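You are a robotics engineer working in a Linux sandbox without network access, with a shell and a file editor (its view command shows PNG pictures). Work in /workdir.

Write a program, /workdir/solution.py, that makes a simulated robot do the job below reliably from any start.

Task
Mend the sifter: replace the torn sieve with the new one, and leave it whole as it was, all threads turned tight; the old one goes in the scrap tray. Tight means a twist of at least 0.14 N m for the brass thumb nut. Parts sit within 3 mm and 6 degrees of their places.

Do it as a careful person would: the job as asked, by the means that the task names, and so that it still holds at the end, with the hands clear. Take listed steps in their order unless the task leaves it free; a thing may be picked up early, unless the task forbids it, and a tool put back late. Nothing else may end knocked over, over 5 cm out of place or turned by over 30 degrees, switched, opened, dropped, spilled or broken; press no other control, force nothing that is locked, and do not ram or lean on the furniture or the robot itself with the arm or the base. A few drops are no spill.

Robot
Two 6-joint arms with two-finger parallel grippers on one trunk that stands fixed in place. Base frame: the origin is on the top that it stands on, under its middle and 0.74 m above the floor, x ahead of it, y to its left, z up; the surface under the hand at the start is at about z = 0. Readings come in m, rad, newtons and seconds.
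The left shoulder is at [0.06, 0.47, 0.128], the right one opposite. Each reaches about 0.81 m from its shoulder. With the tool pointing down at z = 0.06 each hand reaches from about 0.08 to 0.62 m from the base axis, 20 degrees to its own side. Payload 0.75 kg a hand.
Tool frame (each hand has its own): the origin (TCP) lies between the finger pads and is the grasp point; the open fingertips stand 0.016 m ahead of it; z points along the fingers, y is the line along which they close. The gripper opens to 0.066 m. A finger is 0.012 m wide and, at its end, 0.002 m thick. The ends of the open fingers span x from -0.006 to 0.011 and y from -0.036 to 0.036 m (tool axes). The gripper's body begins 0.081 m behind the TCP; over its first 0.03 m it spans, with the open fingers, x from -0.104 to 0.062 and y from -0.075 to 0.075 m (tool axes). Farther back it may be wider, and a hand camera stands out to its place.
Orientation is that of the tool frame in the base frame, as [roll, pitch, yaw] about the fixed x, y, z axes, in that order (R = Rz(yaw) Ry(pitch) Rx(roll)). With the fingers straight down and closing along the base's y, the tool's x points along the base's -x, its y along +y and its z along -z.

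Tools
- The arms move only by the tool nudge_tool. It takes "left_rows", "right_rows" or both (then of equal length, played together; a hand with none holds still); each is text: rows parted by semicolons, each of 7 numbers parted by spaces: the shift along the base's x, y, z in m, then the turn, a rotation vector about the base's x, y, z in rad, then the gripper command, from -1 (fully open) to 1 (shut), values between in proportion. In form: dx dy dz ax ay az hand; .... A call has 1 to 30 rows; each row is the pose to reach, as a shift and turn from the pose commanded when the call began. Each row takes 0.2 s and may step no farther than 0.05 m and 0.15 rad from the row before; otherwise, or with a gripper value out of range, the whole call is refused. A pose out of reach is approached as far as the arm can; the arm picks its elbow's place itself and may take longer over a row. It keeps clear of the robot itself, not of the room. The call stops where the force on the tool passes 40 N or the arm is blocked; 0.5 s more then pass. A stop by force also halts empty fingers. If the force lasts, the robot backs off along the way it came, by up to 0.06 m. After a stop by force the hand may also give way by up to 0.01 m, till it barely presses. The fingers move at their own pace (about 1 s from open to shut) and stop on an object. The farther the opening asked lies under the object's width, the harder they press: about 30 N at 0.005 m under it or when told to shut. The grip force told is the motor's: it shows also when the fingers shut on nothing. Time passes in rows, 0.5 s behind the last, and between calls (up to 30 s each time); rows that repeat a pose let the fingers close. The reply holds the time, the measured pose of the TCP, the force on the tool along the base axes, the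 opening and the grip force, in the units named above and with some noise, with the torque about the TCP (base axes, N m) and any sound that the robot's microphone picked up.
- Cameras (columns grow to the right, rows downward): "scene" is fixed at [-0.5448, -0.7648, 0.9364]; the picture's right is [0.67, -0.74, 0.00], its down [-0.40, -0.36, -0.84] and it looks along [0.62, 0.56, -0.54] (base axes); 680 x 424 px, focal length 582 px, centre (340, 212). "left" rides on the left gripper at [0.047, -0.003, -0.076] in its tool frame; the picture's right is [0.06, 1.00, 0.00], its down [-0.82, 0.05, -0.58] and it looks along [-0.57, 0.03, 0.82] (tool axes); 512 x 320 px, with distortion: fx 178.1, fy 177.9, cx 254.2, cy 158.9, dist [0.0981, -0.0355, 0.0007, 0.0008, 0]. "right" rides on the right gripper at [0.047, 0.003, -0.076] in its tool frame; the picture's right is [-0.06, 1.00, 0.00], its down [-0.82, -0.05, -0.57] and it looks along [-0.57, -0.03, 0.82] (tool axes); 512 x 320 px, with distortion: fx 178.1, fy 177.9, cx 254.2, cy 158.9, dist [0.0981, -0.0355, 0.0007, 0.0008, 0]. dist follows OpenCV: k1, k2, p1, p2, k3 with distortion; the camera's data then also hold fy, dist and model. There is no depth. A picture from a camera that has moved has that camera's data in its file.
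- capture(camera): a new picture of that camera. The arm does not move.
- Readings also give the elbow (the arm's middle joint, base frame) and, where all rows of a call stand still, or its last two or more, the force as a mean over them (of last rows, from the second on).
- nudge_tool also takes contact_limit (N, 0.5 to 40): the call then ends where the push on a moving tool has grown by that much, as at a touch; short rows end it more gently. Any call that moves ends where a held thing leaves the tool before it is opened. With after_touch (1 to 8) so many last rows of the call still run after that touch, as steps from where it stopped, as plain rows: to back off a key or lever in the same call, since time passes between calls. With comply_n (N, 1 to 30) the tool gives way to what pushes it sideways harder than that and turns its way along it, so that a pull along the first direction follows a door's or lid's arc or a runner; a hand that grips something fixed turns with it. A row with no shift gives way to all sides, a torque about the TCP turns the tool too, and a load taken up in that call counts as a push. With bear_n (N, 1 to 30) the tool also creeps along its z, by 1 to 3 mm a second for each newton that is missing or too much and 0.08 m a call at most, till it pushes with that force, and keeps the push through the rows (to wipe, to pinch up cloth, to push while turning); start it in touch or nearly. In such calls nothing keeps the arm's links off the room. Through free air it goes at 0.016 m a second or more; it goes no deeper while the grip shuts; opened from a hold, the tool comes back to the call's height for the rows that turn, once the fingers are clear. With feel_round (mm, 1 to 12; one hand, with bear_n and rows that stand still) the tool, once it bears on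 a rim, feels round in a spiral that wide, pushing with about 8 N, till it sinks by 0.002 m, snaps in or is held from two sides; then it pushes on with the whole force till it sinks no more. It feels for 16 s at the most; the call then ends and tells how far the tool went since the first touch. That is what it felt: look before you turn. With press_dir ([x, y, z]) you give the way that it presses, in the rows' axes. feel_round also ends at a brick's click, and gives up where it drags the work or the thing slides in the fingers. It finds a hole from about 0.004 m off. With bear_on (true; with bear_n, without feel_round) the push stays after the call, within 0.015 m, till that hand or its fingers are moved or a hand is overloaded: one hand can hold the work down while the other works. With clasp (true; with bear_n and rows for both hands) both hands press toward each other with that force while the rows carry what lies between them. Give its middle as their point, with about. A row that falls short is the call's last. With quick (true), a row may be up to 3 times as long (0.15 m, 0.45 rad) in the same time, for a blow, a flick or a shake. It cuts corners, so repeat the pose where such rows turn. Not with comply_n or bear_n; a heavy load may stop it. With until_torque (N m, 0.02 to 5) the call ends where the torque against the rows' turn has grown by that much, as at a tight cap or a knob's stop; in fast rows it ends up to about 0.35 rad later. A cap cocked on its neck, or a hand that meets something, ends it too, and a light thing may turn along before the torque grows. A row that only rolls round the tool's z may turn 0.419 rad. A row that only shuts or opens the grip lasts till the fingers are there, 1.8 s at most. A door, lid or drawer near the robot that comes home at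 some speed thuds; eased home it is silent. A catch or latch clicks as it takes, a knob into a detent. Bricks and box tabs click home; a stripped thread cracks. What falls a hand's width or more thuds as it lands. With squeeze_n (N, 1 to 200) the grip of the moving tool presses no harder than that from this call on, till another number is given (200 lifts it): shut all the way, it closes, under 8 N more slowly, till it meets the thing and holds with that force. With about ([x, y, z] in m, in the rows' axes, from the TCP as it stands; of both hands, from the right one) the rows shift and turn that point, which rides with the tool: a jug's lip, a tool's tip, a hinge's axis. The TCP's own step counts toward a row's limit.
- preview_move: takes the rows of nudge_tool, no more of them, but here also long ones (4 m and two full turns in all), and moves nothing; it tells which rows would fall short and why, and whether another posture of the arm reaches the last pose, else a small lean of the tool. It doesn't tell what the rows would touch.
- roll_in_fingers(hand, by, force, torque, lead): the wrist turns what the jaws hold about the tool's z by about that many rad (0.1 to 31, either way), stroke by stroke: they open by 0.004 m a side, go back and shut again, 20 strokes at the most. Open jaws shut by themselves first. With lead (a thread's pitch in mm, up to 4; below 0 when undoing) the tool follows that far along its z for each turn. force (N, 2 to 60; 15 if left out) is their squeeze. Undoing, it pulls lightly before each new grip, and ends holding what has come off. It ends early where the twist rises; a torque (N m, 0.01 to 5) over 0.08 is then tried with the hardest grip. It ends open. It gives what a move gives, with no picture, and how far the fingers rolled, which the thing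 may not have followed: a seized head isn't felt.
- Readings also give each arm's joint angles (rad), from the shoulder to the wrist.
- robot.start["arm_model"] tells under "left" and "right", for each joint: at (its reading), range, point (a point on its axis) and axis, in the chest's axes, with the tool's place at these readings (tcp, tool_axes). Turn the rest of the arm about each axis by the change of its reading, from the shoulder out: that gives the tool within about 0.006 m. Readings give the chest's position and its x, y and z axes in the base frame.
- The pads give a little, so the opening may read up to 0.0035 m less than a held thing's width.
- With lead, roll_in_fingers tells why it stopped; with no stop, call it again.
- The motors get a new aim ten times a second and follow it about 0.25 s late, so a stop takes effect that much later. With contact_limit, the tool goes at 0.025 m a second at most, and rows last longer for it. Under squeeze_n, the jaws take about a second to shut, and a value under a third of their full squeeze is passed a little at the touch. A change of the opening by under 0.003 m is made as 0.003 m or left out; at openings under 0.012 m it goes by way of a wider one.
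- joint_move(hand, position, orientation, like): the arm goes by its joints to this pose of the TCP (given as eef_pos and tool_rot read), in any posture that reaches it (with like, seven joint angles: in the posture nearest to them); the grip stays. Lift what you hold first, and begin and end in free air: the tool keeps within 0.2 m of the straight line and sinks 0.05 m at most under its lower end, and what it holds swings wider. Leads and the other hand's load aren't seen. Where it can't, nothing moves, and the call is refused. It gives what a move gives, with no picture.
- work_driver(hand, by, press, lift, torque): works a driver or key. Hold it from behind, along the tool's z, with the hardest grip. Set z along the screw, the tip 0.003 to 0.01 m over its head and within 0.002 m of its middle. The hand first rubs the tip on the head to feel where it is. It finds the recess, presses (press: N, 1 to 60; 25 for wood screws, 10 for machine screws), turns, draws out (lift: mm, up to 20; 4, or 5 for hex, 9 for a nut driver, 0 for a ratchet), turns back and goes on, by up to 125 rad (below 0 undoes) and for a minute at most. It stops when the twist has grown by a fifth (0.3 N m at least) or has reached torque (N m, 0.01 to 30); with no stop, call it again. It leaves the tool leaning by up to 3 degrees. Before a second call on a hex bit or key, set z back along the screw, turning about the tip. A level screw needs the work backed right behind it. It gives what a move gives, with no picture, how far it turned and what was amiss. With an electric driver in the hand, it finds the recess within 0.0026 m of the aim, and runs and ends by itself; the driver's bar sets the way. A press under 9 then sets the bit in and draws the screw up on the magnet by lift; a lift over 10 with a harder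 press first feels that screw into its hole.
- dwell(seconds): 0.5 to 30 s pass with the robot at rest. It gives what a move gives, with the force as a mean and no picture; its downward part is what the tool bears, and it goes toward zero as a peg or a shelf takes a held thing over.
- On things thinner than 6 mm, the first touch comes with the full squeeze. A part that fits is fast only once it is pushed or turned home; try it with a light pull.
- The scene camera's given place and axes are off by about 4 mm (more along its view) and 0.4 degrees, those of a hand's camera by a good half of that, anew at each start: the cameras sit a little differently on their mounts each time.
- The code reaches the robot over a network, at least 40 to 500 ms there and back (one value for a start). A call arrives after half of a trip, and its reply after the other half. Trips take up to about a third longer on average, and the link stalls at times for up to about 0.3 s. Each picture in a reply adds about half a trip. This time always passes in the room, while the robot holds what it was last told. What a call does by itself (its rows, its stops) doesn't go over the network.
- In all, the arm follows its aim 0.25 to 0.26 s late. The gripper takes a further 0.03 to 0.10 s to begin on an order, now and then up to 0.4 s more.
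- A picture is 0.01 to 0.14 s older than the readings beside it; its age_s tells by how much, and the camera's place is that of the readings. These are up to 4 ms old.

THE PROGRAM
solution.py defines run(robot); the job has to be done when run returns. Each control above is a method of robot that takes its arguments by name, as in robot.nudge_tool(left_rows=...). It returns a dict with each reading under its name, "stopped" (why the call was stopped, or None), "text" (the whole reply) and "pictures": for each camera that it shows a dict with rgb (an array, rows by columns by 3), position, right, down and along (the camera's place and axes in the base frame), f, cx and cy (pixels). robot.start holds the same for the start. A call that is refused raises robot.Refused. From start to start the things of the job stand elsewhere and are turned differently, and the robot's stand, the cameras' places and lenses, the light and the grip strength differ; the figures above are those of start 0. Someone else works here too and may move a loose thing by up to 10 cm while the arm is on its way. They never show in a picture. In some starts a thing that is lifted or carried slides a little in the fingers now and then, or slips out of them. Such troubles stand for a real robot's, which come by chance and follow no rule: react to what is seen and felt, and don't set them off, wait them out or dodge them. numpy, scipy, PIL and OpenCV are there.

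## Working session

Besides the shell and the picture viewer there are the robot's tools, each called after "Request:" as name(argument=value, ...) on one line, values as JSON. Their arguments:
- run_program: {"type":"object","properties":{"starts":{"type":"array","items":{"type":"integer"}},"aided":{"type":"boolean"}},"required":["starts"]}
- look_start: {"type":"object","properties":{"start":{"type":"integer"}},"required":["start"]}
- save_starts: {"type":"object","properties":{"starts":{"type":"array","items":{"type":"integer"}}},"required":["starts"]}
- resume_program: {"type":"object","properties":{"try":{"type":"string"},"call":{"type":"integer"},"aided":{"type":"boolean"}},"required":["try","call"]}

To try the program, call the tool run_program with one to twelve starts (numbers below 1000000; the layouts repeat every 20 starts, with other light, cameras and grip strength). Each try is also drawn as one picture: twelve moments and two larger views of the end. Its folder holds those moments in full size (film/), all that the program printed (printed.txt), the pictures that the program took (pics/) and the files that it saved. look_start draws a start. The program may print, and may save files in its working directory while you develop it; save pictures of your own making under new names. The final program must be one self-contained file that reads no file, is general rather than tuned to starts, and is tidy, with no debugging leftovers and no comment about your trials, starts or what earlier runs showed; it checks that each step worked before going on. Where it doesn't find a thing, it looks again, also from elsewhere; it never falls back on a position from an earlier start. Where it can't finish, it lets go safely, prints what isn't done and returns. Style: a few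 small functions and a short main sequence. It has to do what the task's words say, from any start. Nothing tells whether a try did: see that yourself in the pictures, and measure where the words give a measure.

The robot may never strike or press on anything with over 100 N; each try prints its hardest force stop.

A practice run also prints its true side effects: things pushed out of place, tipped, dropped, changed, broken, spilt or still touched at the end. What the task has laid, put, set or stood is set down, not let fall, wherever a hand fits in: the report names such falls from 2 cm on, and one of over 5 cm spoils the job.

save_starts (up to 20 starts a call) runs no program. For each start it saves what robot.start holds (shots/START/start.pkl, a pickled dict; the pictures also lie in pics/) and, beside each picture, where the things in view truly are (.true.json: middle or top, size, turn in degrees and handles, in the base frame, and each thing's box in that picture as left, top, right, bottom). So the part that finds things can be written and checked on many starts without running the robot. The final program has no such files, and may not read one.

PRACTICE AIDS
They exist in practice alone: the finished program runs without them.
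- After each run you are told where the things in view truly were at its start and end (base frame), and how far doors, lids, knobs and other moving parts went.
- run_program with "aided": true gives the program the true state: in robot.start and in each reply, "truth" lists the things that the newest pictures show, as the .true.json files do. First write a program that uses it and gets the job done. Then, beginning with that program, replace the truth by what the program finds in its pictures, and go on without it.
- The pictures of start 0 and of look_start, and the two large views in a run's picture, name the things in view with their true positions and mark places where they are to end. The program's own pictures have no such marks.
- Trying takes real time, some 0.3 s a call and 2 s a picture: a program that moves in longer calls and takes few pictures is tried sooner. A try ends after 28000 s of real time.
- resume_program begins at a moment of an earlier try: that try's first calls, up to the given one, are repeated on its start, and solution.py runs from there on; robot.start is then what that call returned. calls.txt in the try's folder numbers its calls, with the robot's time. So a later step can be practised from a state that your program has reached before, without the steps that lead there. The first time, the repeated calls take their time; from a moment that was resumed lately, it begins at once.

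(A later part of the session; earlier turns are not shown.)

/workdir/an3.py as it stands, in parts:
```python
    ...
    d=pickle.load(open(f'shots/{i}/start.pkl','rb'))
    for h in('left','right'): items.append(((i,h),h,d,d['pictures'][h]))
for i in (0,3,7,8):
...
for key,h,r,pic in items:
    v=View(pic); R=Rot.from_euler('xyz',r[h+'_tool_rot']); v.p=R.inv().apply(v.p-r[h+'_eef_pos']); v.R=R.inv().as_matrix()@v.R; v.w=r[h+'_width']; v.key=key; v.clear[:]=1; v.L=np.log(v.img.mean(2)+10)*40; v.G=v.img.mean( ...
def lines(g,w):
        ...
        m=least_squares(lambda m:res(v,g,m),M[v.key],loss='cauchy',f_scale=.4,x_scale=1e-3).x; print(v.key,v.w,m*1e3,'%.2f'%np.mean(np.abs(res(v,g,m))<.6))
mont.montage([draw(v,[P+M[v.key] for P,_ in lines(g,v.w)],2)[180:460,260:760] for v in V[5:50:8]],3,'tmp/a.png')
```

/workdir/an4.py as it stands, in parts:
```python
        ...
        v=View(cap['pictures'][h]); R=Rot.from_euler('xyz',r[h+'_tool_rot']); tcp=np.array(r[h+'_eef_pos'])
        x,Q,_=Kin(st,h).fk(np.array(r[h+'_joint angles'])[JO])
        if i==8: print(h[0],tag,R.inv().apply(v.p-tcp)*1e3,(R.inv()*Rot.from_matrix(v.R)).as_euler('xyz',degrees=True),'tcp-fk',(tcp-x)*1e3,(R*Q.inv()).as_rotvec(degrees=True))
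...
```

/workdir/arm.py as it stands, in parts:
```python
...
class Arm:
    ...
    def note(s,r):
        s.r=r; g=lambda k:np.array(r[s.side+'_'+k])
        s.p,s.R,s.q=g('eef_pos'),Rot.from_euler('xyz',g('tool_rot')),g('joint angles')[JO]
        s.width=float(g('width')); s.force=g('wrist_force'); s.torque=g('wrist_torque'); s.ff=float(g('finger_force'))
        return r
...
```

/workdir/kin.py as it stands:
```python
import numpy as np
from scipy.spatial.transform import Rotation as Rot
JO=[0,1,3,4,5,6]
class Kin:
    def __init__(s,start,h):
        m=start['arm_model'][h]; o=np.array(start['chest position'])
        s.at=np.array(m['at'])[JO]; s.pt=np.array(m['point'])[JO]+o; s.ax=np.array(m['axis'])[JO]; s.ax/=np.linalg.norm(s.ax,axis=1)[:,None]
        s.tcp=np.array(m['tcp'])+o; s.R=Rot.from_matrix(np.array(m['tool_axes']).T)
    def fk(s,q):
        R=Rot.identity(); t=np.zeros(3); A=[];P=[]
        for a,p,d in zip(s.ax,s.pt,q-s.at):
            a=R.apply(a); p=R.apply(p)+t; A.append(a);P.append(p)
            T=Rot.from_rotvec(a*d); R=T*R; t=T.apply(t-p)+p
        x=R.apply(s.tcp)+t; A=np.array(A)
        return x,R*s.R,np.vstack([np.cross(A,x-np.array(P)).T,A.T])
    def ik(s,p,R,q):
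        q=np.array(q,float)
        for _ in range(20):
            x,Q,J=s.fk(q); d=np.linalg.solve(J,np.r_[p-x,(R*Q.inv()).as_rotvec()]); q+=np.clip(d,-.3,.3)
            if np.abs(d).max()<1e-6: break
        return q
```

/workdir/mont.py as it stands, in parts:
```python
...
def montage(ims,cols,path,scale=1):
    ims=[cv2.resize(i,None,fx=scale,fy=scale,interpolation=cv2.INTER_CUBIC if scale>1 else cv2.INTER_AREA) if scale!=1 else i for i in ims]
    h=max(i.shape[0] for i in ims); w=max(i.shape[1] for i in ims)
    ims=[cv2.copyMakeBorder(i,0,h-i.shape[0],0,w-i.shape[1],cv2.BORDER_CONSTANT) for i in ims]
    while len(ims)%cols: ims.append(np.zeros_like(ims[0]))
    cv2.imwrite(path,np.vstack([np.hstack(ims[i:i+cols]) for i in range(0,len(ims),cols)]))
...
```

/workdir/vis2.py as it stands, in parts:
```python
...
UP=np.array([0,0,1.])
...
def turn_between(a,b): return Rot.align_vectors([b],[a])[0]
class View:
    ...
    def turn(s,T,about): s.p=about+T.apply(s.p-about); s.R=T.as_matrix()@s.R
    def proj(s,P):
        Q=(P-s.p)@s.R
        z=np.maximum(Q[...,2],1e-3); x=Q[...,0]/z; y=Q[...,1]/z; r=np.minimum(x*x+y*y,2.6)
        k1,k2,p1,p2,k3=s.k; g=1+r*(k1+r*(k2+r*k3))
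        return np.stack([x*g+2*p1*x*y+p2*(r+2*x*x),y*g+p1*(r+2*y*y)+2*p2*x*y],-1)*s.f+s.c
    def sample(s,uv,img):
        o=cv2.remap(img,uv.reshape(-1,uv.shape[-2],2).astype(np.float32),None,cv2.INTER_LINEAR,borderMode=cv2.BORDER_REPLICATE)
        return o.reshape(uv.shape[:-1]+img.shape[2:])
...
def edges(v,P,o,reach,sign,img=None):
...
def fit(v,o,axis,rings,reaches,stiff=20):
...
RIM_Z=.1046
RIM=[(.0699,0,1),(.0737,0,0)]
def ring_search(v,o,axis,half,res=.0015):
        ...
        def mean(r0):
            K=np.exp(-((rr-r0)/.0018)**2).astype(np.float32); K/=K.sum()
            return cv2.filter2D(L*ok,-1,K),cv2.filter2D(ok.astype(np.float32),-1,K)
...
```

```bash
cd /workdir
cat > lib.py <<'EOF'
import numpy as np, cv2, pickle
from scipy.spatial.transform import Rotation as Rot
from vis2 import *
from kin import *
DOWN=Rot.from_euler('xyz',[np.pi,0,np.pi])
PLAY=np.array([.0035,.012,.007,.003,.003,.004])
TIP=.0165
np.set_printoptions(suppress=True,precision=2,linewidth=200,sign=' ')
OUT=open('out.txt','w'); SHOTS=[]
def log(*a): print(*a,file=OUT,flush=True)
def attitude(yaw,lean=0): return Rot.from_euler('z',yaw)*Rot.from_euler('y',-lean)*DOWN
def finger_lines(w):
    out=[]
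    for s in(1,-1):
        f=lambda x,y,z:np.array([x,s*(w/2+y),z])
        A,B,C,D=f(.0089,0,TIP),f(-.0014,0,TIP),f(-.0117,.0026,-.0135),f(.0129,.0088,-.0035); inside=f(0,.004,0)
        out+=[(np.linspace(A,B,12)[2:-2],inside),(np.linspace(B,C,26)[2:],inside),(np.linspace(A,D,22)[2:],inside)]
    return out
def find_mount(pic,R,w):
    v=View(pic); v.R=R.inv().as_matrix()@v.R; v.p=np.array([.047,0,-.075]); v.clear[:]=1; G=v.img.mean(2); L=np.log(G+10); lines=finger_lines(w)
    U=np.vstack([v.proj(P) for P,_ in lines]); N=np.vstack([edges(v,P,i,2,1,G)[1] for P,i in lines]); S=np.mgrid[-20:21,-20:21].reshape(2,-1).T
    sc=np.clip(v.sample(U+2.5*N+S[:,None],L)-v.sample(U-2.5*N+S[:,None],L),-.6,.6).mean(1)
    v.p=v.p-v.R@np.r_[S[sc.argmax()]/v.f*.1,0]
    for reach in(6,4,3,2):
        M=[edges(v,P,i,reach,1,G) for P,i in lines]
        miss=lambda m:np.concatenate([np.sum((v.proj(P-m)-e)*n,1)[ok] for (P,_),(e,n,ok,_) in zip(lines,M)])
        r=least_squares(miss,np.zeros(3),loss='cauchy',f_scale=.2*reach,x_scale=1e-3); v.p=v.p+r.x
    return v.p,np.sum(np.abs(r.fun)<.7)/len(U)
class Arm:
    def __init__(s,robot,side):
        s.robot,s.side=robot,side; s.kin=Kin(robot.start,side); s.grip=-1.0; s.slack=np.zeros(6); s.tilt=Rot.identity(); s.note(robot.start); s.sign=1 if side=='left' else -1
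        s.cam=np.array([.047,-.003*s.sign,-.075])
    def note(s,r):
        s.r=r; g=lambda k:np.array(r[s.side+'_'+k])
        s.p,s.read,s.q=g('eef_pos'),Rot.from_euler('xyz',g('tool_rot')),g('joint angles')[JO]
        s.width=float(g('width')); s.force=g('wrist_force'); s.torque=g('wrist_torque'); s.ff=float(g('finger_force'))
        return r
    @property
    def R(s): return s.tilt*s.read
    def send(s,rows,**o):
        t=';'.join(' '.join('%.5f'%v for v in [*r,s.grip]) for r in rows)
        r=s.note(s.robot.nudge_tool(**{s.side+'_rows':t},**o))
        if r['stopped']: log('   stopped:',r['stopped'])
        return r
    def gap(s,p,R): return np.r_[p-s.p,(s.tilt.inv()*R*s.read.inv()).as_rotvec()]
    def move(s,p,R=None,step=.03,hold=1,gain=.8,**o):
        R=s.R if R is None else R
        d=s.gap(p,R); x,Q,J0=s.kin.fk(s.q)
        q=s.kin.ik(x+d[:3],Rot.from_rotvec(d[3:])*Q,s.q); J=s.kin.fk(q)[2]
        dq=np.linalg.solve(J,d); way=np.sign(dq)*(np.abs(dq)>np.array([.002,.003,.004,.004,.004,.006]))
        take=np.where(way!=0,way*PLAY*gain-s.slack,0)
        n=int(max(1,np.ceil(np.linalg.norm(d[:3])/step),np.ceil(np.linalg.norm(d[3:])/.11)))
        rows=[d*k/n+J@take for k in range(1,n+1)]
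        r=s.send(rows+rows[-1:]*hold,**o)
        s.slack=np.clip(s.slack+take,-PLAY,PLAY)
        return r
    def trim(s,p):
        J=s.kin.fk(s.q)[2][:,3:5]; dq=np.linalg.solve(J[:2],(p-s.p)[:2]); way=np.sign(dq)*(np.abs(dq)>.001)
        take=np.where(way!=0,way*.002-s.slack[3:5],0); s.slack[3:5]+=take
        s.send([J@(dq*.8+take)]*2)
    def settle(s,p,R,tol=.0004):
        for i in range(4):
            d=s.gap(p,R)
            if np.linalg.norm(d[:2])<.0015 and abs(d[2])<.0015 and np.linalg.norm(d[3:])<.012: break
            s.move(p,R)
        for j in range(5):
            if np.linalg.norm((p-s.p)[:2])<tol: break
            s.trim(p)
        d=s.gap(p,R); log('   settle',i,j,d[:3]*1e3,np.degrees(d[3:]))
    def open(s,w,**o):
        s.grip=1-2*w/.066; return s.send([np.zeros(6)]*2,**o)
    def shot(s,tag=''):
        c=s.robot.capture(camera=s.side); s.truth={t['name']:t for t in c.get('truth',[])}
        SHOTS.append(dict(tag=tag,side=s.side,pic=c['pictures'][s.side],p=s.p,read=s.read,tilt=s.tilt,cam=s.cam,width=s.width,truth=s.truth))
        return c['pictures'][s.side]
    def look(s,tag=''):
        v=View(s.shot(tag)); v.p=s.p+s.read.apply(s.cam); v.turn(s.tilt,s.p); return v
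    def level(s,o,axis):
        T=turn_between(axis,UP); s.tilt=T*s.tilt; return s.p+T.apply(o-s.p)
    def true(s,n):
        t=s.truth.get(n); return t and (t['centre'],t['yaw'],t['tilt'])
def see_stand(A,guess,extra=(),tag='stand'):
    v=A.look(tag); o,sc=ring_search(v,guess,UP,.03)
    o,a,q=fit(v,o,UP,RIM[:1],(6,4,3)); o,a,q=fit(v,o,a,RIM+list(extra),(2.5,2,2))
    o=A.level(o,a); log('stand',o*1e3,'q %.2f'%q,A.tilt.as_rotvec(degrees=True)); return o
def save(): pickle.dump(SHOTS,open('shots.pkl','wb'))
EOF
cat > solution.py <<'EOF'
import sys
sys.path.insert(0,'/workdir')
from lib import *
def run(robot):
    try: go(robot)
    finally: save()
def go(robot):
    T={t['name']:t for t in robot.start['truth']}
    st=np.array(T['sifter stand']['centre'])*[1,1,0]+[0,0,RIM_Z]
    arms=[Arm(robot,h) for h in ('left','right')]
    for A in arms:
        A.move(np.array([.2,.3*A.sign,.3]),DOWN); A.cam,q=find_mount(A.shot('home'),A.read,A.width); log('mount',A.cam*1e3,q)
    A=arms[0 if st[1]>0 else 1]; yaw=-A.sign*np.pi/2
    A.move(st+[0,0,.12],attitude(yaw,.2)); st=see_stand(A,st)
    A.grip=1-2*.044/.066
    ex=[(.0605,.067-RIM_Z,0),(.014,.139-RIM_Z,0)]
    for k in range(2):
        A.settle(st+[0,0,.067],attitude(yaw)); st=see_stand(A,st,ex)
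    g=st+[0,0,.128+TIP-RIM_Z]
    A.move(g+[0,0,.002],attitude(yaw),step=.008); A.settle(g,attitude(yaw)); A.look('atnut')
    for k in range(8):
        r=A.note(robot.roll_in_fingers(hand=A.side,by=-3.14,lead=-1.0,force=15)); A.look('roll')
        log(r['clock'],r['stopped'],(A.p-g)*1e3,A.width,A.ff,A.force,A.torque,A.q[5],A.true('brass thumb nut'),A.true('yellow sweeper'),A.true('sifter stand'))
        log('    ',[l for l in r['text'].split('\n') if not l.startswith(('left_','right_','chest','clock'))])
        if A.ff>5: break
EOF
```

```text
(no output)
```

Request:
run_program(starts=[8], aided=true)

```text
start 8: the program ran to its end; ended at 208 s after 39 calls; force stops 0; side effects: none; picture: runs/008_start8/film.png
truly, at the start (base frame, m): new sieve middle [0.264, 0.26, 0.02], turned 126.0 degrees; yellow sweeper middle [0.265, 0.042, 0.104], turned -90.0 degrees; brass thumb nut middle [0.265, 0.04, 0.132], turned -90.0 degrees; torn sieve middle [0.265, 0.04, 0.084], turned -90.0 degrees; scrap tray top [0.27, -0.18, 0.004], turned -90.0 degrees; sifter stand middle [0.265, 0.04, 0.068], turned -90.0 degrees; scrap tray middle [0.27, -0.18, 0.015], turned -90.0 degrees; leaflet middle [0.522, -0.1, 0.133], turned -82.0 degrees; filling nozzle middle [0.211, 0.404, 0.025], turned -65.0 degrees; black push cap middle [0.325, 0.415, 0.011], turned -90.0 degrees; white piston middle [0.325, 0.5, 0.059], turned -90.0 degrees; pump barrel middle [0.205, 0.5, 0.043], turned -90.0 degrees
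truly, at the end (base frame, m): new sieve middle [0.264, 0.26, 0.02], turned 126.0 degrees; yellow sweeper middle [0.265, 0.042, 0.104], turned -90.0 degrees; brass thumb nut middle [0.265, 0.04, 0.136], turned -104.0 degrees; torn sieve middle [0.265, 0.04, 0.084], turned -90.0 degrees; scrap tray top [0.27, -0.18, 0.004], turned -90.0 degrees; sifter stand middle [0.265, 0.04, 0.068], turned -90.0 degrees; scrap tray middle [0.27, -0.18, 0.015], turned -90.0 degrees; leaflet middle [0.522, -0.1, 0.133], turned -82.0 degrees; filling nozzle middle [0.211, 0.404, 0.025], turned -65.0 degrees; black push cap middle [0.325, 0.415, 0.011], turned -90.0 degrees
```

```bash
cd /workdir; cat runs/008_start8/out.txt
```

```text
mount [ 47.7   -0.69 -74.64] 0.9423076923076923
mount [ 48.59   3.5  -76.78] 1.0
stand [ 264.5   44.9  105.3] q 1.00 [ 0.8  -3.62  0.  ]
   settle 2 4 [ 0.3 -0.   0.6] [-0.4 -0.2  0.3]
stand [ 264.1    44.25  105.68] q 0.85 [ 0.54 -3.54  0.01]
   settle 0 2 [ 0.    0.15  0.88] [ 0.09 -0.27  0.29]
stand [ 264.23   44.32  105.62] q 0.86 [ 0.53 -3.52  0.01]
   settle 0 4 [-0.57  0.72  2.62] [ 0.05  0.39  0.11]
60.2 None [ 0.87  1.08 -3.12] 0.066 0.0 [ 1.  -2.5  1.2] [ 0.03  0.01  0.02] 2.18 ([0.265, 0.04, 0.132], 68.0, 0) ([0.265, 0.042, 0.104], -90.0, 0) ([0.265, 0.04, 0.068], -90.0, 0)
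     ['fingers rolled: -3.142', 'strokes: 3']
82.3 None [ 0.47 -0.42 -1.62] 0.0422 0.0 [ 0.5 -0.5  0.8] [ 0.03  0.05 -0.03] 2.155 ([0.265, 0.04, 0.133], -111.0, 0) ([0.265, 0.042, 0.104], -90.0, 0) ([0.265, 0.04, 0.068], -90.0, 0)
     ['fingers rolled: -3.142', 'strokes: 2']
103.3 None [-0.83 -2.42 -2.12] 0.0422 0.0 [ 1.9 -3.   0.8] [ 0.04  0.05 -0.01] 2.143 ([0.265, 0.04, 0.133], 73.0, 0) ([0.265, 0.042, 0.104], -90.0, 0) ([0.265, 0.04, 0.068], -90.0, 0)
     ['fingers rolled: -3.142', 'strokes: 2']
124.7 None [ 0.17  2.08 -0.52] 0.0405 0.1 [-1.   3.3 -0.9] [-0.06 -0.04 -0.01] 2.117 ([0.265, 0.04, 0.134], -101.0, 0) ([0.265, 0.042, 0.104], -90.0, 0) ([0.265, 0.04, 0.068], -90.0, 0)
     ['fingers rolled: -3.142', 'strokes: 2']
145.1 None [ 0.07 -1.12 -0.12] 0.0394 0.1 [-0.2 -1.4  0.4] [ 0.06  0.03 -0.04] 2.093 ([0.265, 0.04, 0.134], 79.0, 0) ([0.265, 0.042, 0.104], -90.0, 0) ([0.265, 0.04, 0.068], -90.0, 0)
     ['fingers rolled: -3.142', 'strokes: 2']
165.6 None [ 1.07  0.28  0.88] 0.0394 0.0 [ 0.9 -0.7  0.7] [ 0.02  0.09 -0.03] 2.075 ([0.265, 0.04, 0.135], -102.0, 0) ([0.265, 0.042, 0.104], -90.0, 0) ([0.265, 0.04, 0.068], -90.0, 0)
     ['fingers rolled: -3.142', 'strokes: 2']
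186.6 None [ 0.47 -0.52 -0.22] 0.0394 0.0 [ 1.2 -2.5  1.6] [ 0.06  0.07 -0.03] 2.059 ([0.265, 0.04, 0.135], 77.0, 0) ([0.265, 0.042, 0.104], -90.0, 0) ([0.265, 0.04, 0.068], -90.0, 0)
     ['fingers rolled: -3.142', 'strokes: 2']
207.2 None [ 0.27 -0.62 -1.32] 0.0394 0.0 [ 1.1 -0.1  0.7] [ 0.03  0.05 -0.06] 2.037 ([0.265, 0.04, 0.136], -104.0, 0) ([0.265, 0.042, 0.104], -90.0, 0) ([0.265, 0.04, 0.068], -90.0, 0)
     ['fingers rolled: -3.142', 'strokes: 2']
```

```bash
cd /workdir
cat > solution.py <<'EOF'
import sys
sys.path.insert(0,'/workdir')
from lib import *
def run(robot):
    try: go(robot)
    finally: save()
def extra(r): return [l for l in r['text'].split('\n') if not l.startswith(('left','right','chest','clock'))]
def lean_for(A,p,z):
    d=np.hypot(p[0]-.06,p[1]-.47*A.sign)
    for lean in np.arange(0,.7,.05):
        w=np.array([p[0]-.06,p[1]-.47*A.sign+A.sign*.2*np.sin(lean),z+.2*np.cos(lean)-.128])
        if np.linalg.norm(w)<.58: break
    return lean
def go(robot):
    T={t['name']:t for t in robot.start['truth']}
    st=np.array(T['sifter stand']['centre'])*[1,1,0]+[0,0,RIM_Z]; st0=st.copy(); ns=np.array(T['new sieve']['centre'])*[1,1,0]
    arms=[Arm(robot,h) for h in ('left','right')]
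    home=lambda A:A.move(np.array([.2,.3*A.sign,.3]),DOWN)
    for A in arms:
        home(A); A.cam,q=find_mount(A.shot('home'),A.read,A.width); log('mount',A.cam*1e3,q)
    A=arms[0 if st[1]>0 else 1]; yaw=-A.sign*np.pi/2
    A.move(st+[0,0,.12],attitude(yaw,.2)); st=see_stand(A,st)
    A.grip=1-2*.044/.066
    ex=[(.0605,.067-RIM_Z,0),(.014,.139-RIM_Z,0)]
    for k in range(2):
        A.settle(st+[0,0,.067],attitude(yaw)); st=see_stand(A,st,ex)
    g=st+[0,0,.128+TIP-RIM_Z]
    A.move(g+[0,0,.002],attitude(yaw),step=.008); A.settle(g,attitude(yaw)); A.look('atnut')
    def rep(t): log(t,A.r['clock'],'p',A.p*1e3,'w %.4f'%A.width,A.ff,A.force,A.torque,'q5',A.q[5],[A.true(n) for n in('brass thumb nut','yellow sweeper','torn sieve')],extra(A.r))
    for k in range(5):
        r=A.note(robot.roll_in_fingers(hand=A.side,by=-20,lead=-1.0,force=15)); A.look('roll'); rep('roll')
        if A.ff>5: break
    A.grip=1
    A.move(A.p+[0,0,.02],step=.005); A.look('nut held'); rep('lifted')
    A.move(A.p+[0,0,.01],attitude(yaw)); A.look('nut held')
    spot=np.array([.10,.26*A.sign,0])
    A.move(spot+[0,0,.17],attitude(yaw)); A.move(spot+[0,0,.05],attitude(yaw)); A.look('nut over table')
    A.move(spot+[0,0,.005],attitude(yaw),step=.004,contact_limit=8); A.look('nut down'); rep('down')
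    A.open(.05); A.move(spot+[0,0,.05]); A.look('nut parked'); rep('parked'); A.move(spot+[0,0,.1]); A.look('nut parked');A.move(spot+[0,0,.2]); A.look('nut parked')
    # sweeper
    lean=lean_for(A,st,.215); log('lean',lean); R=attitude(yaw,lean); A.grip=1-2*.042/.066
    A.move(st+[0,0,.1],R)
    for k in range(2):
        A.settle(st+[0,0,.07],R); st=see_stand(A,st,ex[:1],'stand sweeper')
    g=st+[0,0,.113-RIM_Z]-R.apply([.002,0,TIP])
    A.move(g+[0,0,.002],R,step=.008); A.settle(g,R); A.open(0,squeeze_n=20); A.look('sweeper gripped'); rep('grip')
    A.move(g+[0,0,.04],R,step=.005); A.look('sweeper held'); rep('lift')
    A.move(g+[0,0,.085],R,step=.01); A.look('sweeper held'); rep('lift')
    spot=np.array([.10,.14*A.sign,0])
    A.move(spot+[0,0,g[2]+.085],R); A.move(spot+[0,0,g[2]-.05],R); A.look('sweeper over table')
    A.move(spot+[0,0,g[2]-.085],R,step=.004,contact_limit=8); A.look('sweeper down'); rep('down')
    A.open(.045); A.move(spot+[0,0,.1]); A.look('sweeper parked'); rep('parked'); A.move(spot+[0,0,.14]); A.look('sweeper parked');A.move(spot+[0,0,.22]); A.look('sweeper parked')
    if A is arms[0]: home(A)
    # torn sieve
    A=arms[1]; yaw=np.pi/2; lean=lean_for(A,st,.2); log('lean',lean); R=attitude(yaw,lean); A.grip=1-2*.05/.066
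    A.move(st+[0,0,.12],R); st=see_stand(A,st,ex[:1],'stand torn')
    for k in range(2):
        A.settle(st+[0,0,.06],R); st=see_stand(A,st,ex[:1],'stand torn')
    g=st+[0,0,.082-RIM_Z]-R.apply([.003,0,TIP])
    A.move(g+[0,0,.002],R,step=.008); A.settle(g,R); A.open(0,squeeze_n=20); A.look('torn gripped'); rep('grip')
    A.move(g+[0,0,.045],R,step=.005); A.look('torn held'); rep('lift')
    A.move(g+[0,0,.09],R,step=.005); A.look('torn held'); rep('lift')
    tray=st+[.005,-.22,0]
    A.move(g+[.005,-.22,.09],R); A.look('torn over tray'); A.move(g+[.005,-.22,-.04],R); A.look('torn over tray')
    A.move(g+[.005,-.22,-.075],R,step=.004,contact_limit=8); A.look('torn down'); rep('down')
    A.open(.05); A.move(A.p+[0,0,.06]); A.look('torn parked'); rep('parked'); A.move(A.p+[0,0,.1]); A.look('torn parked'); home(A)
    # new sieve
    A=arms[0]; yaw=-np.pi/2; lean=lean_for(A,st0,.2); log('lean',lean); R=attitude(yaw,lean); A.grip=1-2*.056/.066
    A.move(st0+[0,0,.12],R); st=see_stand(A,st0,(),'stand bare')
    for off in ([0,0,.08],[.04,0,.08],[-.04,0,.08]):
        A.move(st+off,R); see_stand(A,st,(),'stand bare')
    A.move(ns+[0,0,.2],R); A.look('new'); ns=np.array(A.true('new sieve')[0])*[1,1,0]+st-st0
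    A.move(ns+[0,0,.12],R); A.look('new'); A.settle(ns+[0,0,.075],R); A.look('new')
    g=ns+[0,0,.02]-R.apply([.003,0,TIP])
    A.move(g+[0,0,.002],R,step=.008); A.settle(g,R); A.open(0,squeeze_n=20); A.look('new gripped'); rep('grip')
    A.move(g+[0,0,.15],R,step=.02); A.look('new held')
    for off in ([0,.08],[0,.05],[-.06,0],[.06,0],[0,-.03],[0,0]):
        A.move(g-ns+st+[*off,.15-RIM_Z],R); A.look('new held'); log(A.true('new sieve'))
EOF
```

```text
(no output)
```

Request:
run_program(starts=[8], aided=true)

```text
start 8: the program crashed; ended at 433 s after 37 calls; force stops 0; side effects: none; picture: runs/009_start8/film.png
truly, at the start (base frame, m): new sieve middle [0.264, 0.26, 0.02], turned 126.0 degrees; yellow sweeper middle [0.265, 0.042, 0.104], turned -90.0 degrees; brass thumb nut middle [0.265, 0.04, 0.132], turned -90.0 degrees; torn sieve middle [0.265, 0.04, 0.084], turned -90.0 degrees; scrap tray top [0.27, -0.18, 0.004], turned -90.0 degrees; sifter stand middle [0.265, 0.04, 0.068], turned -90.0 degrees; scrap tray middle [0.27, -0.18, 0.015], turned -90.0 degrees; leaflet middle [0.522, -0.1, 0.133], turned -82.0 degrees; filling nozzle middle [0.211, 0.404, 0.025], turned -65.0 degrees; black push cap middle [0.325, 0.415, 0.011], turned -90.0 degrees; white piston middle [0.325, 0.5, 0.059], turned -90.0 degrees; pump barrel middle [0.205, 0.5, 0.043], turned -90.0 degrees
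truly, at the end (base frame, m): new sieve middle [0.264, 0.26, 0.02], turned 126.0 degrees; yellow sweeper middle [0.265, 0.042, 0.104], turned -90.0 degrees; brass thumb nut middle [0.265, 0.04, 0.138], turned -22.0 degrees; torn sieve middle [0.265, 0.04, 0.084], turned -90.0 degrees; scrap tray top [0.27, -0.18, 0.004], turned -90.0 degrees; sifter stand middle [0.265, 0.04, 0.068], turned -90.0 degrees; scrap tray middle [0.27, -0.18, 0.015], turned -90.0 degrees; leaflet middle [0.522, -0.1, 0.133], turned -82.0 degrees; filling nozzle middle [0.211, 0.404, 0.025], turned -65.0 degrees; black push cap middle [0.325, 0.415, 0.011], turned -90.0 degrees
Traceback (most recent call last):
  File "solution.py", line 5, in run
    try: go(robot)
         ~~^^^^^^^
  File "solution.py", line 38, in go
    A.move(spot+[0,0,.005],attitude(yaw),step=.004,contact_limit=8); A.look('nut down'); rep('down')
    ~~~~~~^^^^^^^^^^^^^^^^^^^^^^^^^^^^^^^^^^^^^^^^^^^^^^^^^^^^^^^^^
  File "/workdir/lib.py", line 54, in move
    r=s.send(rows+rows[-1:]*hold,**o)
  File "/workdir/lib.py", line 42, in send
    r=s.note(s.robot.nudge_tool(**{s.side+'_rows':t},**o))
             ~~~~~~~~~~~~~~~~~~^^^^^^^^^^^^^^^^^^^^^^^^^^
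Refused: rows must be text of numbers, spaces and semicolons
```

```bash
cd /workdir; grep -v settle runs/009_start8/out.txt
```

```text
mount [ 47.69  -0.6  -74.65] 0.9423076923076923
mount [ 48.57   3.41 -76.8 ] 1.0
stand [ 264.81   44.6   105.6 ] q 1.00 [ 0.78 -3.62  0.  ]
stand [ 264.29   44.13  105.54] q 0.85 [ 0.45 -3.56  0.01]
stand [ 264.22   44.5   105.6 ] q 0.87 [ 0.51 -3.56  0.01]
roll 114.3 p [ 264.2   43.1  148.1] w 0.0660 0.0 [ 0.4  0.8  0.2] [ 0.03  0.03  0.02] q5 2.74 [([0.265, 0.04, 0.133], 2.0, 0), ([0.265, 0.042, 0.104], -90.0, 0), ([0.265, 0.04, 0.084], -90.0, 0)] ['fingers rolled: -7.906', 'strokes: 6']
roll 192.6 p [ 263.2   43.8  147.6] w 0.0643 0.0 [ 0.  -0.2 -0.3] [-0.01  0.04 -0.01] q5 1.222 [([0.265, 0.04, 0.134], 120.0, 0), ([0.265, 0.042, 0.104], -90.0, 0), ([0.265, 0.04, 0.084], -90.0, 0)] ['fingers rolled: -7.208', 'strokes: 6']
roll 258.4 p [ 264.8   44.5  147.8] w 0.0653 0.0 [ 0.4 -0.2  0.5] [ 0.02  0.05 -0.01] q5 2.576 [([0.265, 0.04, 0.136], 17.0, 0), ([0.265, 0.042, 0.104], -90.0, 0), ([0.265, 0.04, 0.084], -90.0, 0)] ['fingers rolled: -10.821', 'strokes: 4']
roll 351.4 p [ 264.8   43.1  149.2] w 0.0660 0.0 [ 1.8 -3.   1.2] [ 0.07 -0.02  0.02] q5 3.054 [([0.265, 0.04, 0.137], 19.0, 0), ([0.265, 0.042, 0.104], -90.0, 0), ([0.265, 0.04, 0.084], -90.0, 0)] ['fingers rolled: -6.318', 'strokes: 5']
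roll 424.6 p [ 264.6   46.1  153.9] w 0.0656 0.1 [-0.5  2.1 -1.5] [-0.02 -0.02 -0.05] q5 2.683 [([0.265, 0.04, 0.138], -21.0, 0), ([0.265, 0.042, 0.104], -90.0, 0), ([0.265, 0.04, 0.084], -90.0, 0)] ['fingers rolled: -5.603', 'strokes: 5']
lifted 426.9 p [ 264.5   44.7  175.1] w 0.0000 25.8 [-1.7  3.2 -1.6] [-0.03 -0.04 -0.03] q5 2.683 [([0.265, 0.04, 0.138], -22.0, 0), ([0.265, 0.042, 0.104], -90.0, 0), ([0.265, 0.04, 0.084], -90.0, 0)] []
```

```bash
cd /workdir; cat > show.py <<'EOF'
import pickle,sys,mont,cv2,numpy as np
# show.py run cols scale x0 x1 y0 y1 idx...
S=pickle.load(open(f'runs/{sys.argv[1]}/shots.pkl','rb'))
if len(sys.argv)==2: print([(i,s['tag']) for i,s in enumerate(S)]); sys.exit()
cols,sc=int(sys.argv[2]),float(sys.argv[3]); x0,x1,y0,y1=map(int,sys.argv[4:8]); ims=[]
for i in map(int,sys.argv[8:]):
    im=cv2.resize((255*(S[i]['pic']['rgb'][y0:y1,x0:x1,::-1]/255.)**.8).astype(np.uint8),None,fx=sc,fy=sc,interpolation=cv2.INTER_CUBIC); cv2.putText(im,f"{i} {S[i]['tag']}",(2,im.shape[0]-6),0,0.5,(0,255,0),1); ims.append(im)
mont.montage(ims,cols,'tmp/a.png')
EOF
python3 show.py 009_start8; python3 show.py 009_start8 3 1.6 120 400 0 220 5 6 7 8 9 10; cat runs/009_start8/calls.txt | tail -22 | tr '\n' ';'
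```

```text
[(0, 'home'), (1, 'home'), (2, 'stand'), (3, 'stand'), (4, 'stand'), (5, 'atnut'), (6, 'roll'), (7, 'roll'), (8, 'roll'), (9, 'roll'), (10, 'roll'), (11, 'nut held'), (12, 'nut held'), (13, 'nut over table')]
15 20.6 s capture;16 22.7 s nudge_tool;17 24.0 s nudge_tool;18 25.2 s nudge_tool;19 25.6 s capture;20 114.3 s roll_in_fingers;21 114.7 s capture;22 192.6 s roll_in_fingers;23 192.9 s capture;24 258.4 s roll_in_fingers;25 258.8 s capture;26 351.4 s roll_in_fingers;27 351.8 s capture;28 424.6 s roll_in_fingers;29 424.9 s capture;30 426.9 s nudge_tool;31 427.3 s capture;32 429.1 s nudge_tool;33 429.5 s capture;34 430.7 s nudge_tool;35 431.8 s nudge_tool;36 432.1 s capture;
```

View /workdir/tmp/a.png

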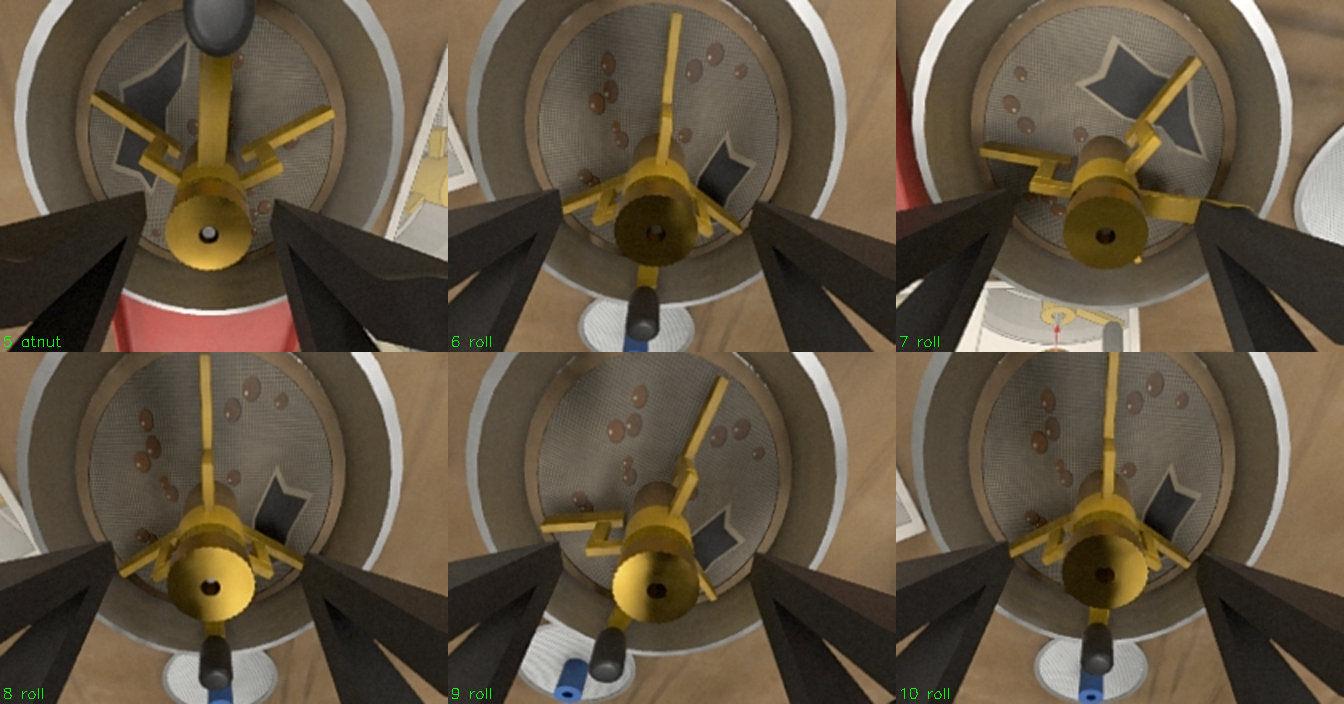

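```bash
cd /workdir
python3 - <<'EOF'
s=open('lib.py').read()
s=s.replace("s.cam=np.array([.047,-.003*s.sign,-.075])","s.cam=np.array([.047,-.003*s.sign,-.075]); s.aim=DOWN")
s=s.replace("        if r['stopped']: log","        s.aim=Rot.from_rotvec(rows[-1][3:])*s.aim\n        if r['stopped']: log")
s=s.replace("    def open(s","""    def roll(s,by,shift=np.zeros(3),rate=.41,**o):
        n=int(np.ceil(abs(by)/rate)); z=s.aim.apply(UP)
        return s.send([np.r_[shift,z*by*k/n] for k in range(1,n+1)],**o)
    def open(s""")
s=s.replace("""        rows=[d*k/n+J@take for k in range(1,n+1)]
""","""        n=min(n,28); rows=[d*k/n+J@take for k in range(1,n+1)]
""")
open('lib.py','w').write(s)
s=open('solution.py').read()
a=s.index("    for k in range(5):\n        r=A.note(robot.roll"); b=s.index("    A.grip=1\n")
s=s[:a]+"""    def st_(t): log(t,A.r['clock'],(A.p-g)*1e3,'z',np.degrees(A.R.apply(UP)[:2]),'cmd z',np.degrees((A.tilt*A.aim).apply(UP)[:2]),'w %.4f'%A.width,A.ff,A.force,A.torque,'q5',A.q[5])
    st_('start'); rise=0
    for k in range(14):
        A.roll((-2.6*A.sign-A.q[5])*-A.sign if False else np.sign(A.kin.fk(A.q)[2][3:,5]@A.R.apply(UP))*(2.6*np.sign(A.kin.fk(A.q)[2][3:,5]@A.R.apply(UP))-A.q[5])); st_('back')
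        A.settle(g+[0,0,rise],Rot.from_rotvec(np.cross(A.R.apply(UP),-UP))*A.R,tol=.001)
        A.open(0,squeeze_n=30 if k==0 else 18); st_('grip'); z0=A.p[2]
        A.roll(-5.2,shift=np.array([0,0,.008])); st_('turned'); rise+=.0008
        A.look('roll'); log('      ',A.true('brass thumb nut'),A.true('yellow sweeper'))
        if A.p[2]-z0>.004 and k>5: break
        A.grip=1-2*.04/.066; A.send([[0,0,-.008,0,0,0]]*3); st_('open')
"""+s[b:]
open('solution.py','w').write(s)
EOF
```

```text
(no output)
```

Request:
run_program(starts=[8], aided=true)

```text
start 8: the program crashed; ended at 34 s after 25 calls; force stops 0; side effects: sifter nut is still touched; picture: runs/010_start8/film.png
truly, at the start (base frame, m): new sieve middle [0.264, 0.26, 0.02], turned 126.0 degrees; yellow sweeper middle [0.265, 0.042, 0.104], turned -90.0 degrees; brass thumb nut middle [0.265, 0.04, 0.132], turned -90.0 degrees; torn sieve middle [0.265, 0.04, 0.084], turned -90.0 degrees; scrap tray top [0.27, -0.18, 0.004], turned -90.0 degrees; sifter stand middle [0.265, 0.04, 0.068], turned -90.0 degrees; scrap tray middle [0.27, -0.18, 0.015], turned -90.0 degrees; leaflet middle [0.522, -0.1, 0.133], turned -82.0 degrees; filling nozzle middle [0.211, 0.404, 0.025], turned -65.0 degrees; black push cap middle [0.325, 0.415, 0.011], turned -90.0 degrees; white piston middle [0.325, 0.5, 0.059], turned -90.0 degrees; pump barrel middle [0.205, 0.5, 0.043], turned -90.0 degrees
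truly, at the end (base frame, m): new sieve middle [0.264, 0.26, 0.02], turned 126.0 degrees; yellow sweeper middle [0.265, 0.042, 0.104], turned -90.0 degrees; brass thumb nut middle [0.265, 0.04, 0.132], turned -90.0 degrees; torn sieve middle [0.265, 0.04, 0.084], turned -90.0 degrees; scrap tray top [0.27, -0.18, 0.004], turned -90.0 degrees; sifter stand middle [0.265, 0.04, 0.068], turned -90.0 degrees; scrap tray middle [0.27, -0.18, 0.015], turned -90.0 degrees; leaflet middle [0.522, -0.1, 0.133], turned -82.0 degrees; filling nozzle middle [0.211, 0.404, 0.025], turned -65.0 degrees; black push cap middle [0.325, 0.415, 0.011], turned -90.0 degrees
Traceback (most recent call last):
  File "solution.py", line 5, in run
    try: go(robot)
         ~~^^^^^^^
  File "solution.py", line 36, in go
    A.roll(-5.2,shift=np.array([0,0,.008])); st_('turned'); rise+=.0008
    ~~~~~~^^^^^^^^^^^^^^^^^^^^^^^^^^^^^^^^^
  File "/workdir/lib.py", line 73, in roll
    return s.send([np.r_[shift,z*by*k/n] for k in range(1,n+1)],**o)
           ~~~~~~^^^^^^^^^^^^^^^^^^^^^^^^^^^^^^^^^^^^^^^^^^^^^^^^^^^
  File "/workdir/lib.py", line 42, in send
    r=s.note(s.robot.nudge_tool(**{s.side+'_rows':t},**o))
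             ~~~~~~~~~~~~~~~~~~^^^^^^^^^^^^^^^^^^^^^^^^^^
Refused: row 1 steps farther than a row can; nothing moved
```

```bash
cd /workdir; grep -v -e settle -e ^open runs/010_start8/out.txt | cut -c1-210
```

```text
mount [ 47.7   -0.79 -74.64] 0.9423076923076923
mount [ 48.62   3.46 -76.76] 1.0
stand [ 264.73   44.71  105.77] q 1.00 [ 0.75 -3.58  0.  ]
stand [ 263.89   44.28  105.82] q 0.86 [ 0.5  -3.56  0.01]
stand [ 263.91   44.22  105.97] q 0.84 [ 0.49 -3.51  0.01]
start 29.1 [ 0.09 -0.22 -0.67] z [-0.08  0.31] cmd z [ 0.48 -0.59] w 0.0439 0.1 [-0.7  1.8  0.2] [-0.04 -0.03  0.07] q5 -0.475
back 31.6 [-0.01  0.18 -0.77] z [-0.13  0.44] cmd z [ 0.48 -0.59] w 0.0439 0.2 [-0.1  1.7  0.2] [ 0.06 -0.03  0.03] q5 -2.588
grip 33.3 [-0.11  0.28 -0.57] z [-0.23  0.51] cmd z [ 0.48 -0.59] w 0.0262 33.0 [-0.7  2.6 -0.5] [-0.05 -0.07  0.28] q5 -2.592
```

```bash
cd /workdir; python3 - <<'EOF'
s=open('lib.py').read()
s=s.replace("for k in range(1,n+1)],**o)\n    def open","for k in range(0 if shift.any() else 1,n+1)],**o)\n    def open")
open('lib.py','w').write(s)
EOF
```

```text
(no output)
```

Request:
run_program(starts=[8], aided=true)

```text
start 8: the program ran to its end; ended at 315 s after 205 calls; force stops 1, the hardest at 40 N; side effects: sifter base was pushed out of place; picture: runs/011_start8/film.png
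truly, at the start (base frame, m): new sieve middle [0.264, 0.26, 0.02], turned 126.0 degrees; yellow sweeper middle [0.265, 0.042, 0.104], turned -90.0 degrees; brass thumb nut middle [0.265, 0.04, 0.132], turned -90.0 degrees; torn sieve middle [0.265, 0.04, 0.084], turned -90.0 degrees; scrap tray top [0.27, -0.18, 0.004], turned -90.0 degrees; sifter stand middle [0.265, 0.04, 0.068], turned -90.0 degrees; scrap tray middle [0.27, -0.18, 0.015], turned -90.0 degrees; leaflet middle [0.522, -0.1, 0.133], turned -82.0 degrees; filling nozzle middle [0.211, 0.404, 0.025], turned -65.0 degrees; black push cap middle [0.325, 0.415, 0.011], turned -90.0 degrees; white piston middle [0.325, 0.5, 0.059], turned -90.0 degrees; pump barrel middle [0.205, 0.5, 0.043], turned -90.0 degrees
truly, at the end (base frame, m): new sieve middle [0.264, 0.26, 0.02], turned 126.0 degrees; yellow sweeper middle [0.275, -0.035, 0.104], turned -100.0 degrees; brass thumb nut middle [0.275, -0.037, 0.137], turned 141.0 degrees; torn sieve middle [0.274, -0.037, 0.084], turned -105.0 degrees; scrap tray top [0.268, -0.211, 0.004], turned -90.0 degrees; sifter stand middle [0.275, -0.037, 0.068], turned -117.0 degrees; leaflet middle [0.522, -0.1, 0.133], turned -82.0 degrees; scrap tray middle [0.268, -0.211, 0.015], turned -90.0 degrees; black push cap middle [0.325, 0.415, 0.011], turned -90.0 degrees; filling nozzle middle [0.211, 0.404, 0.025], turned -65.0 degrees
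```

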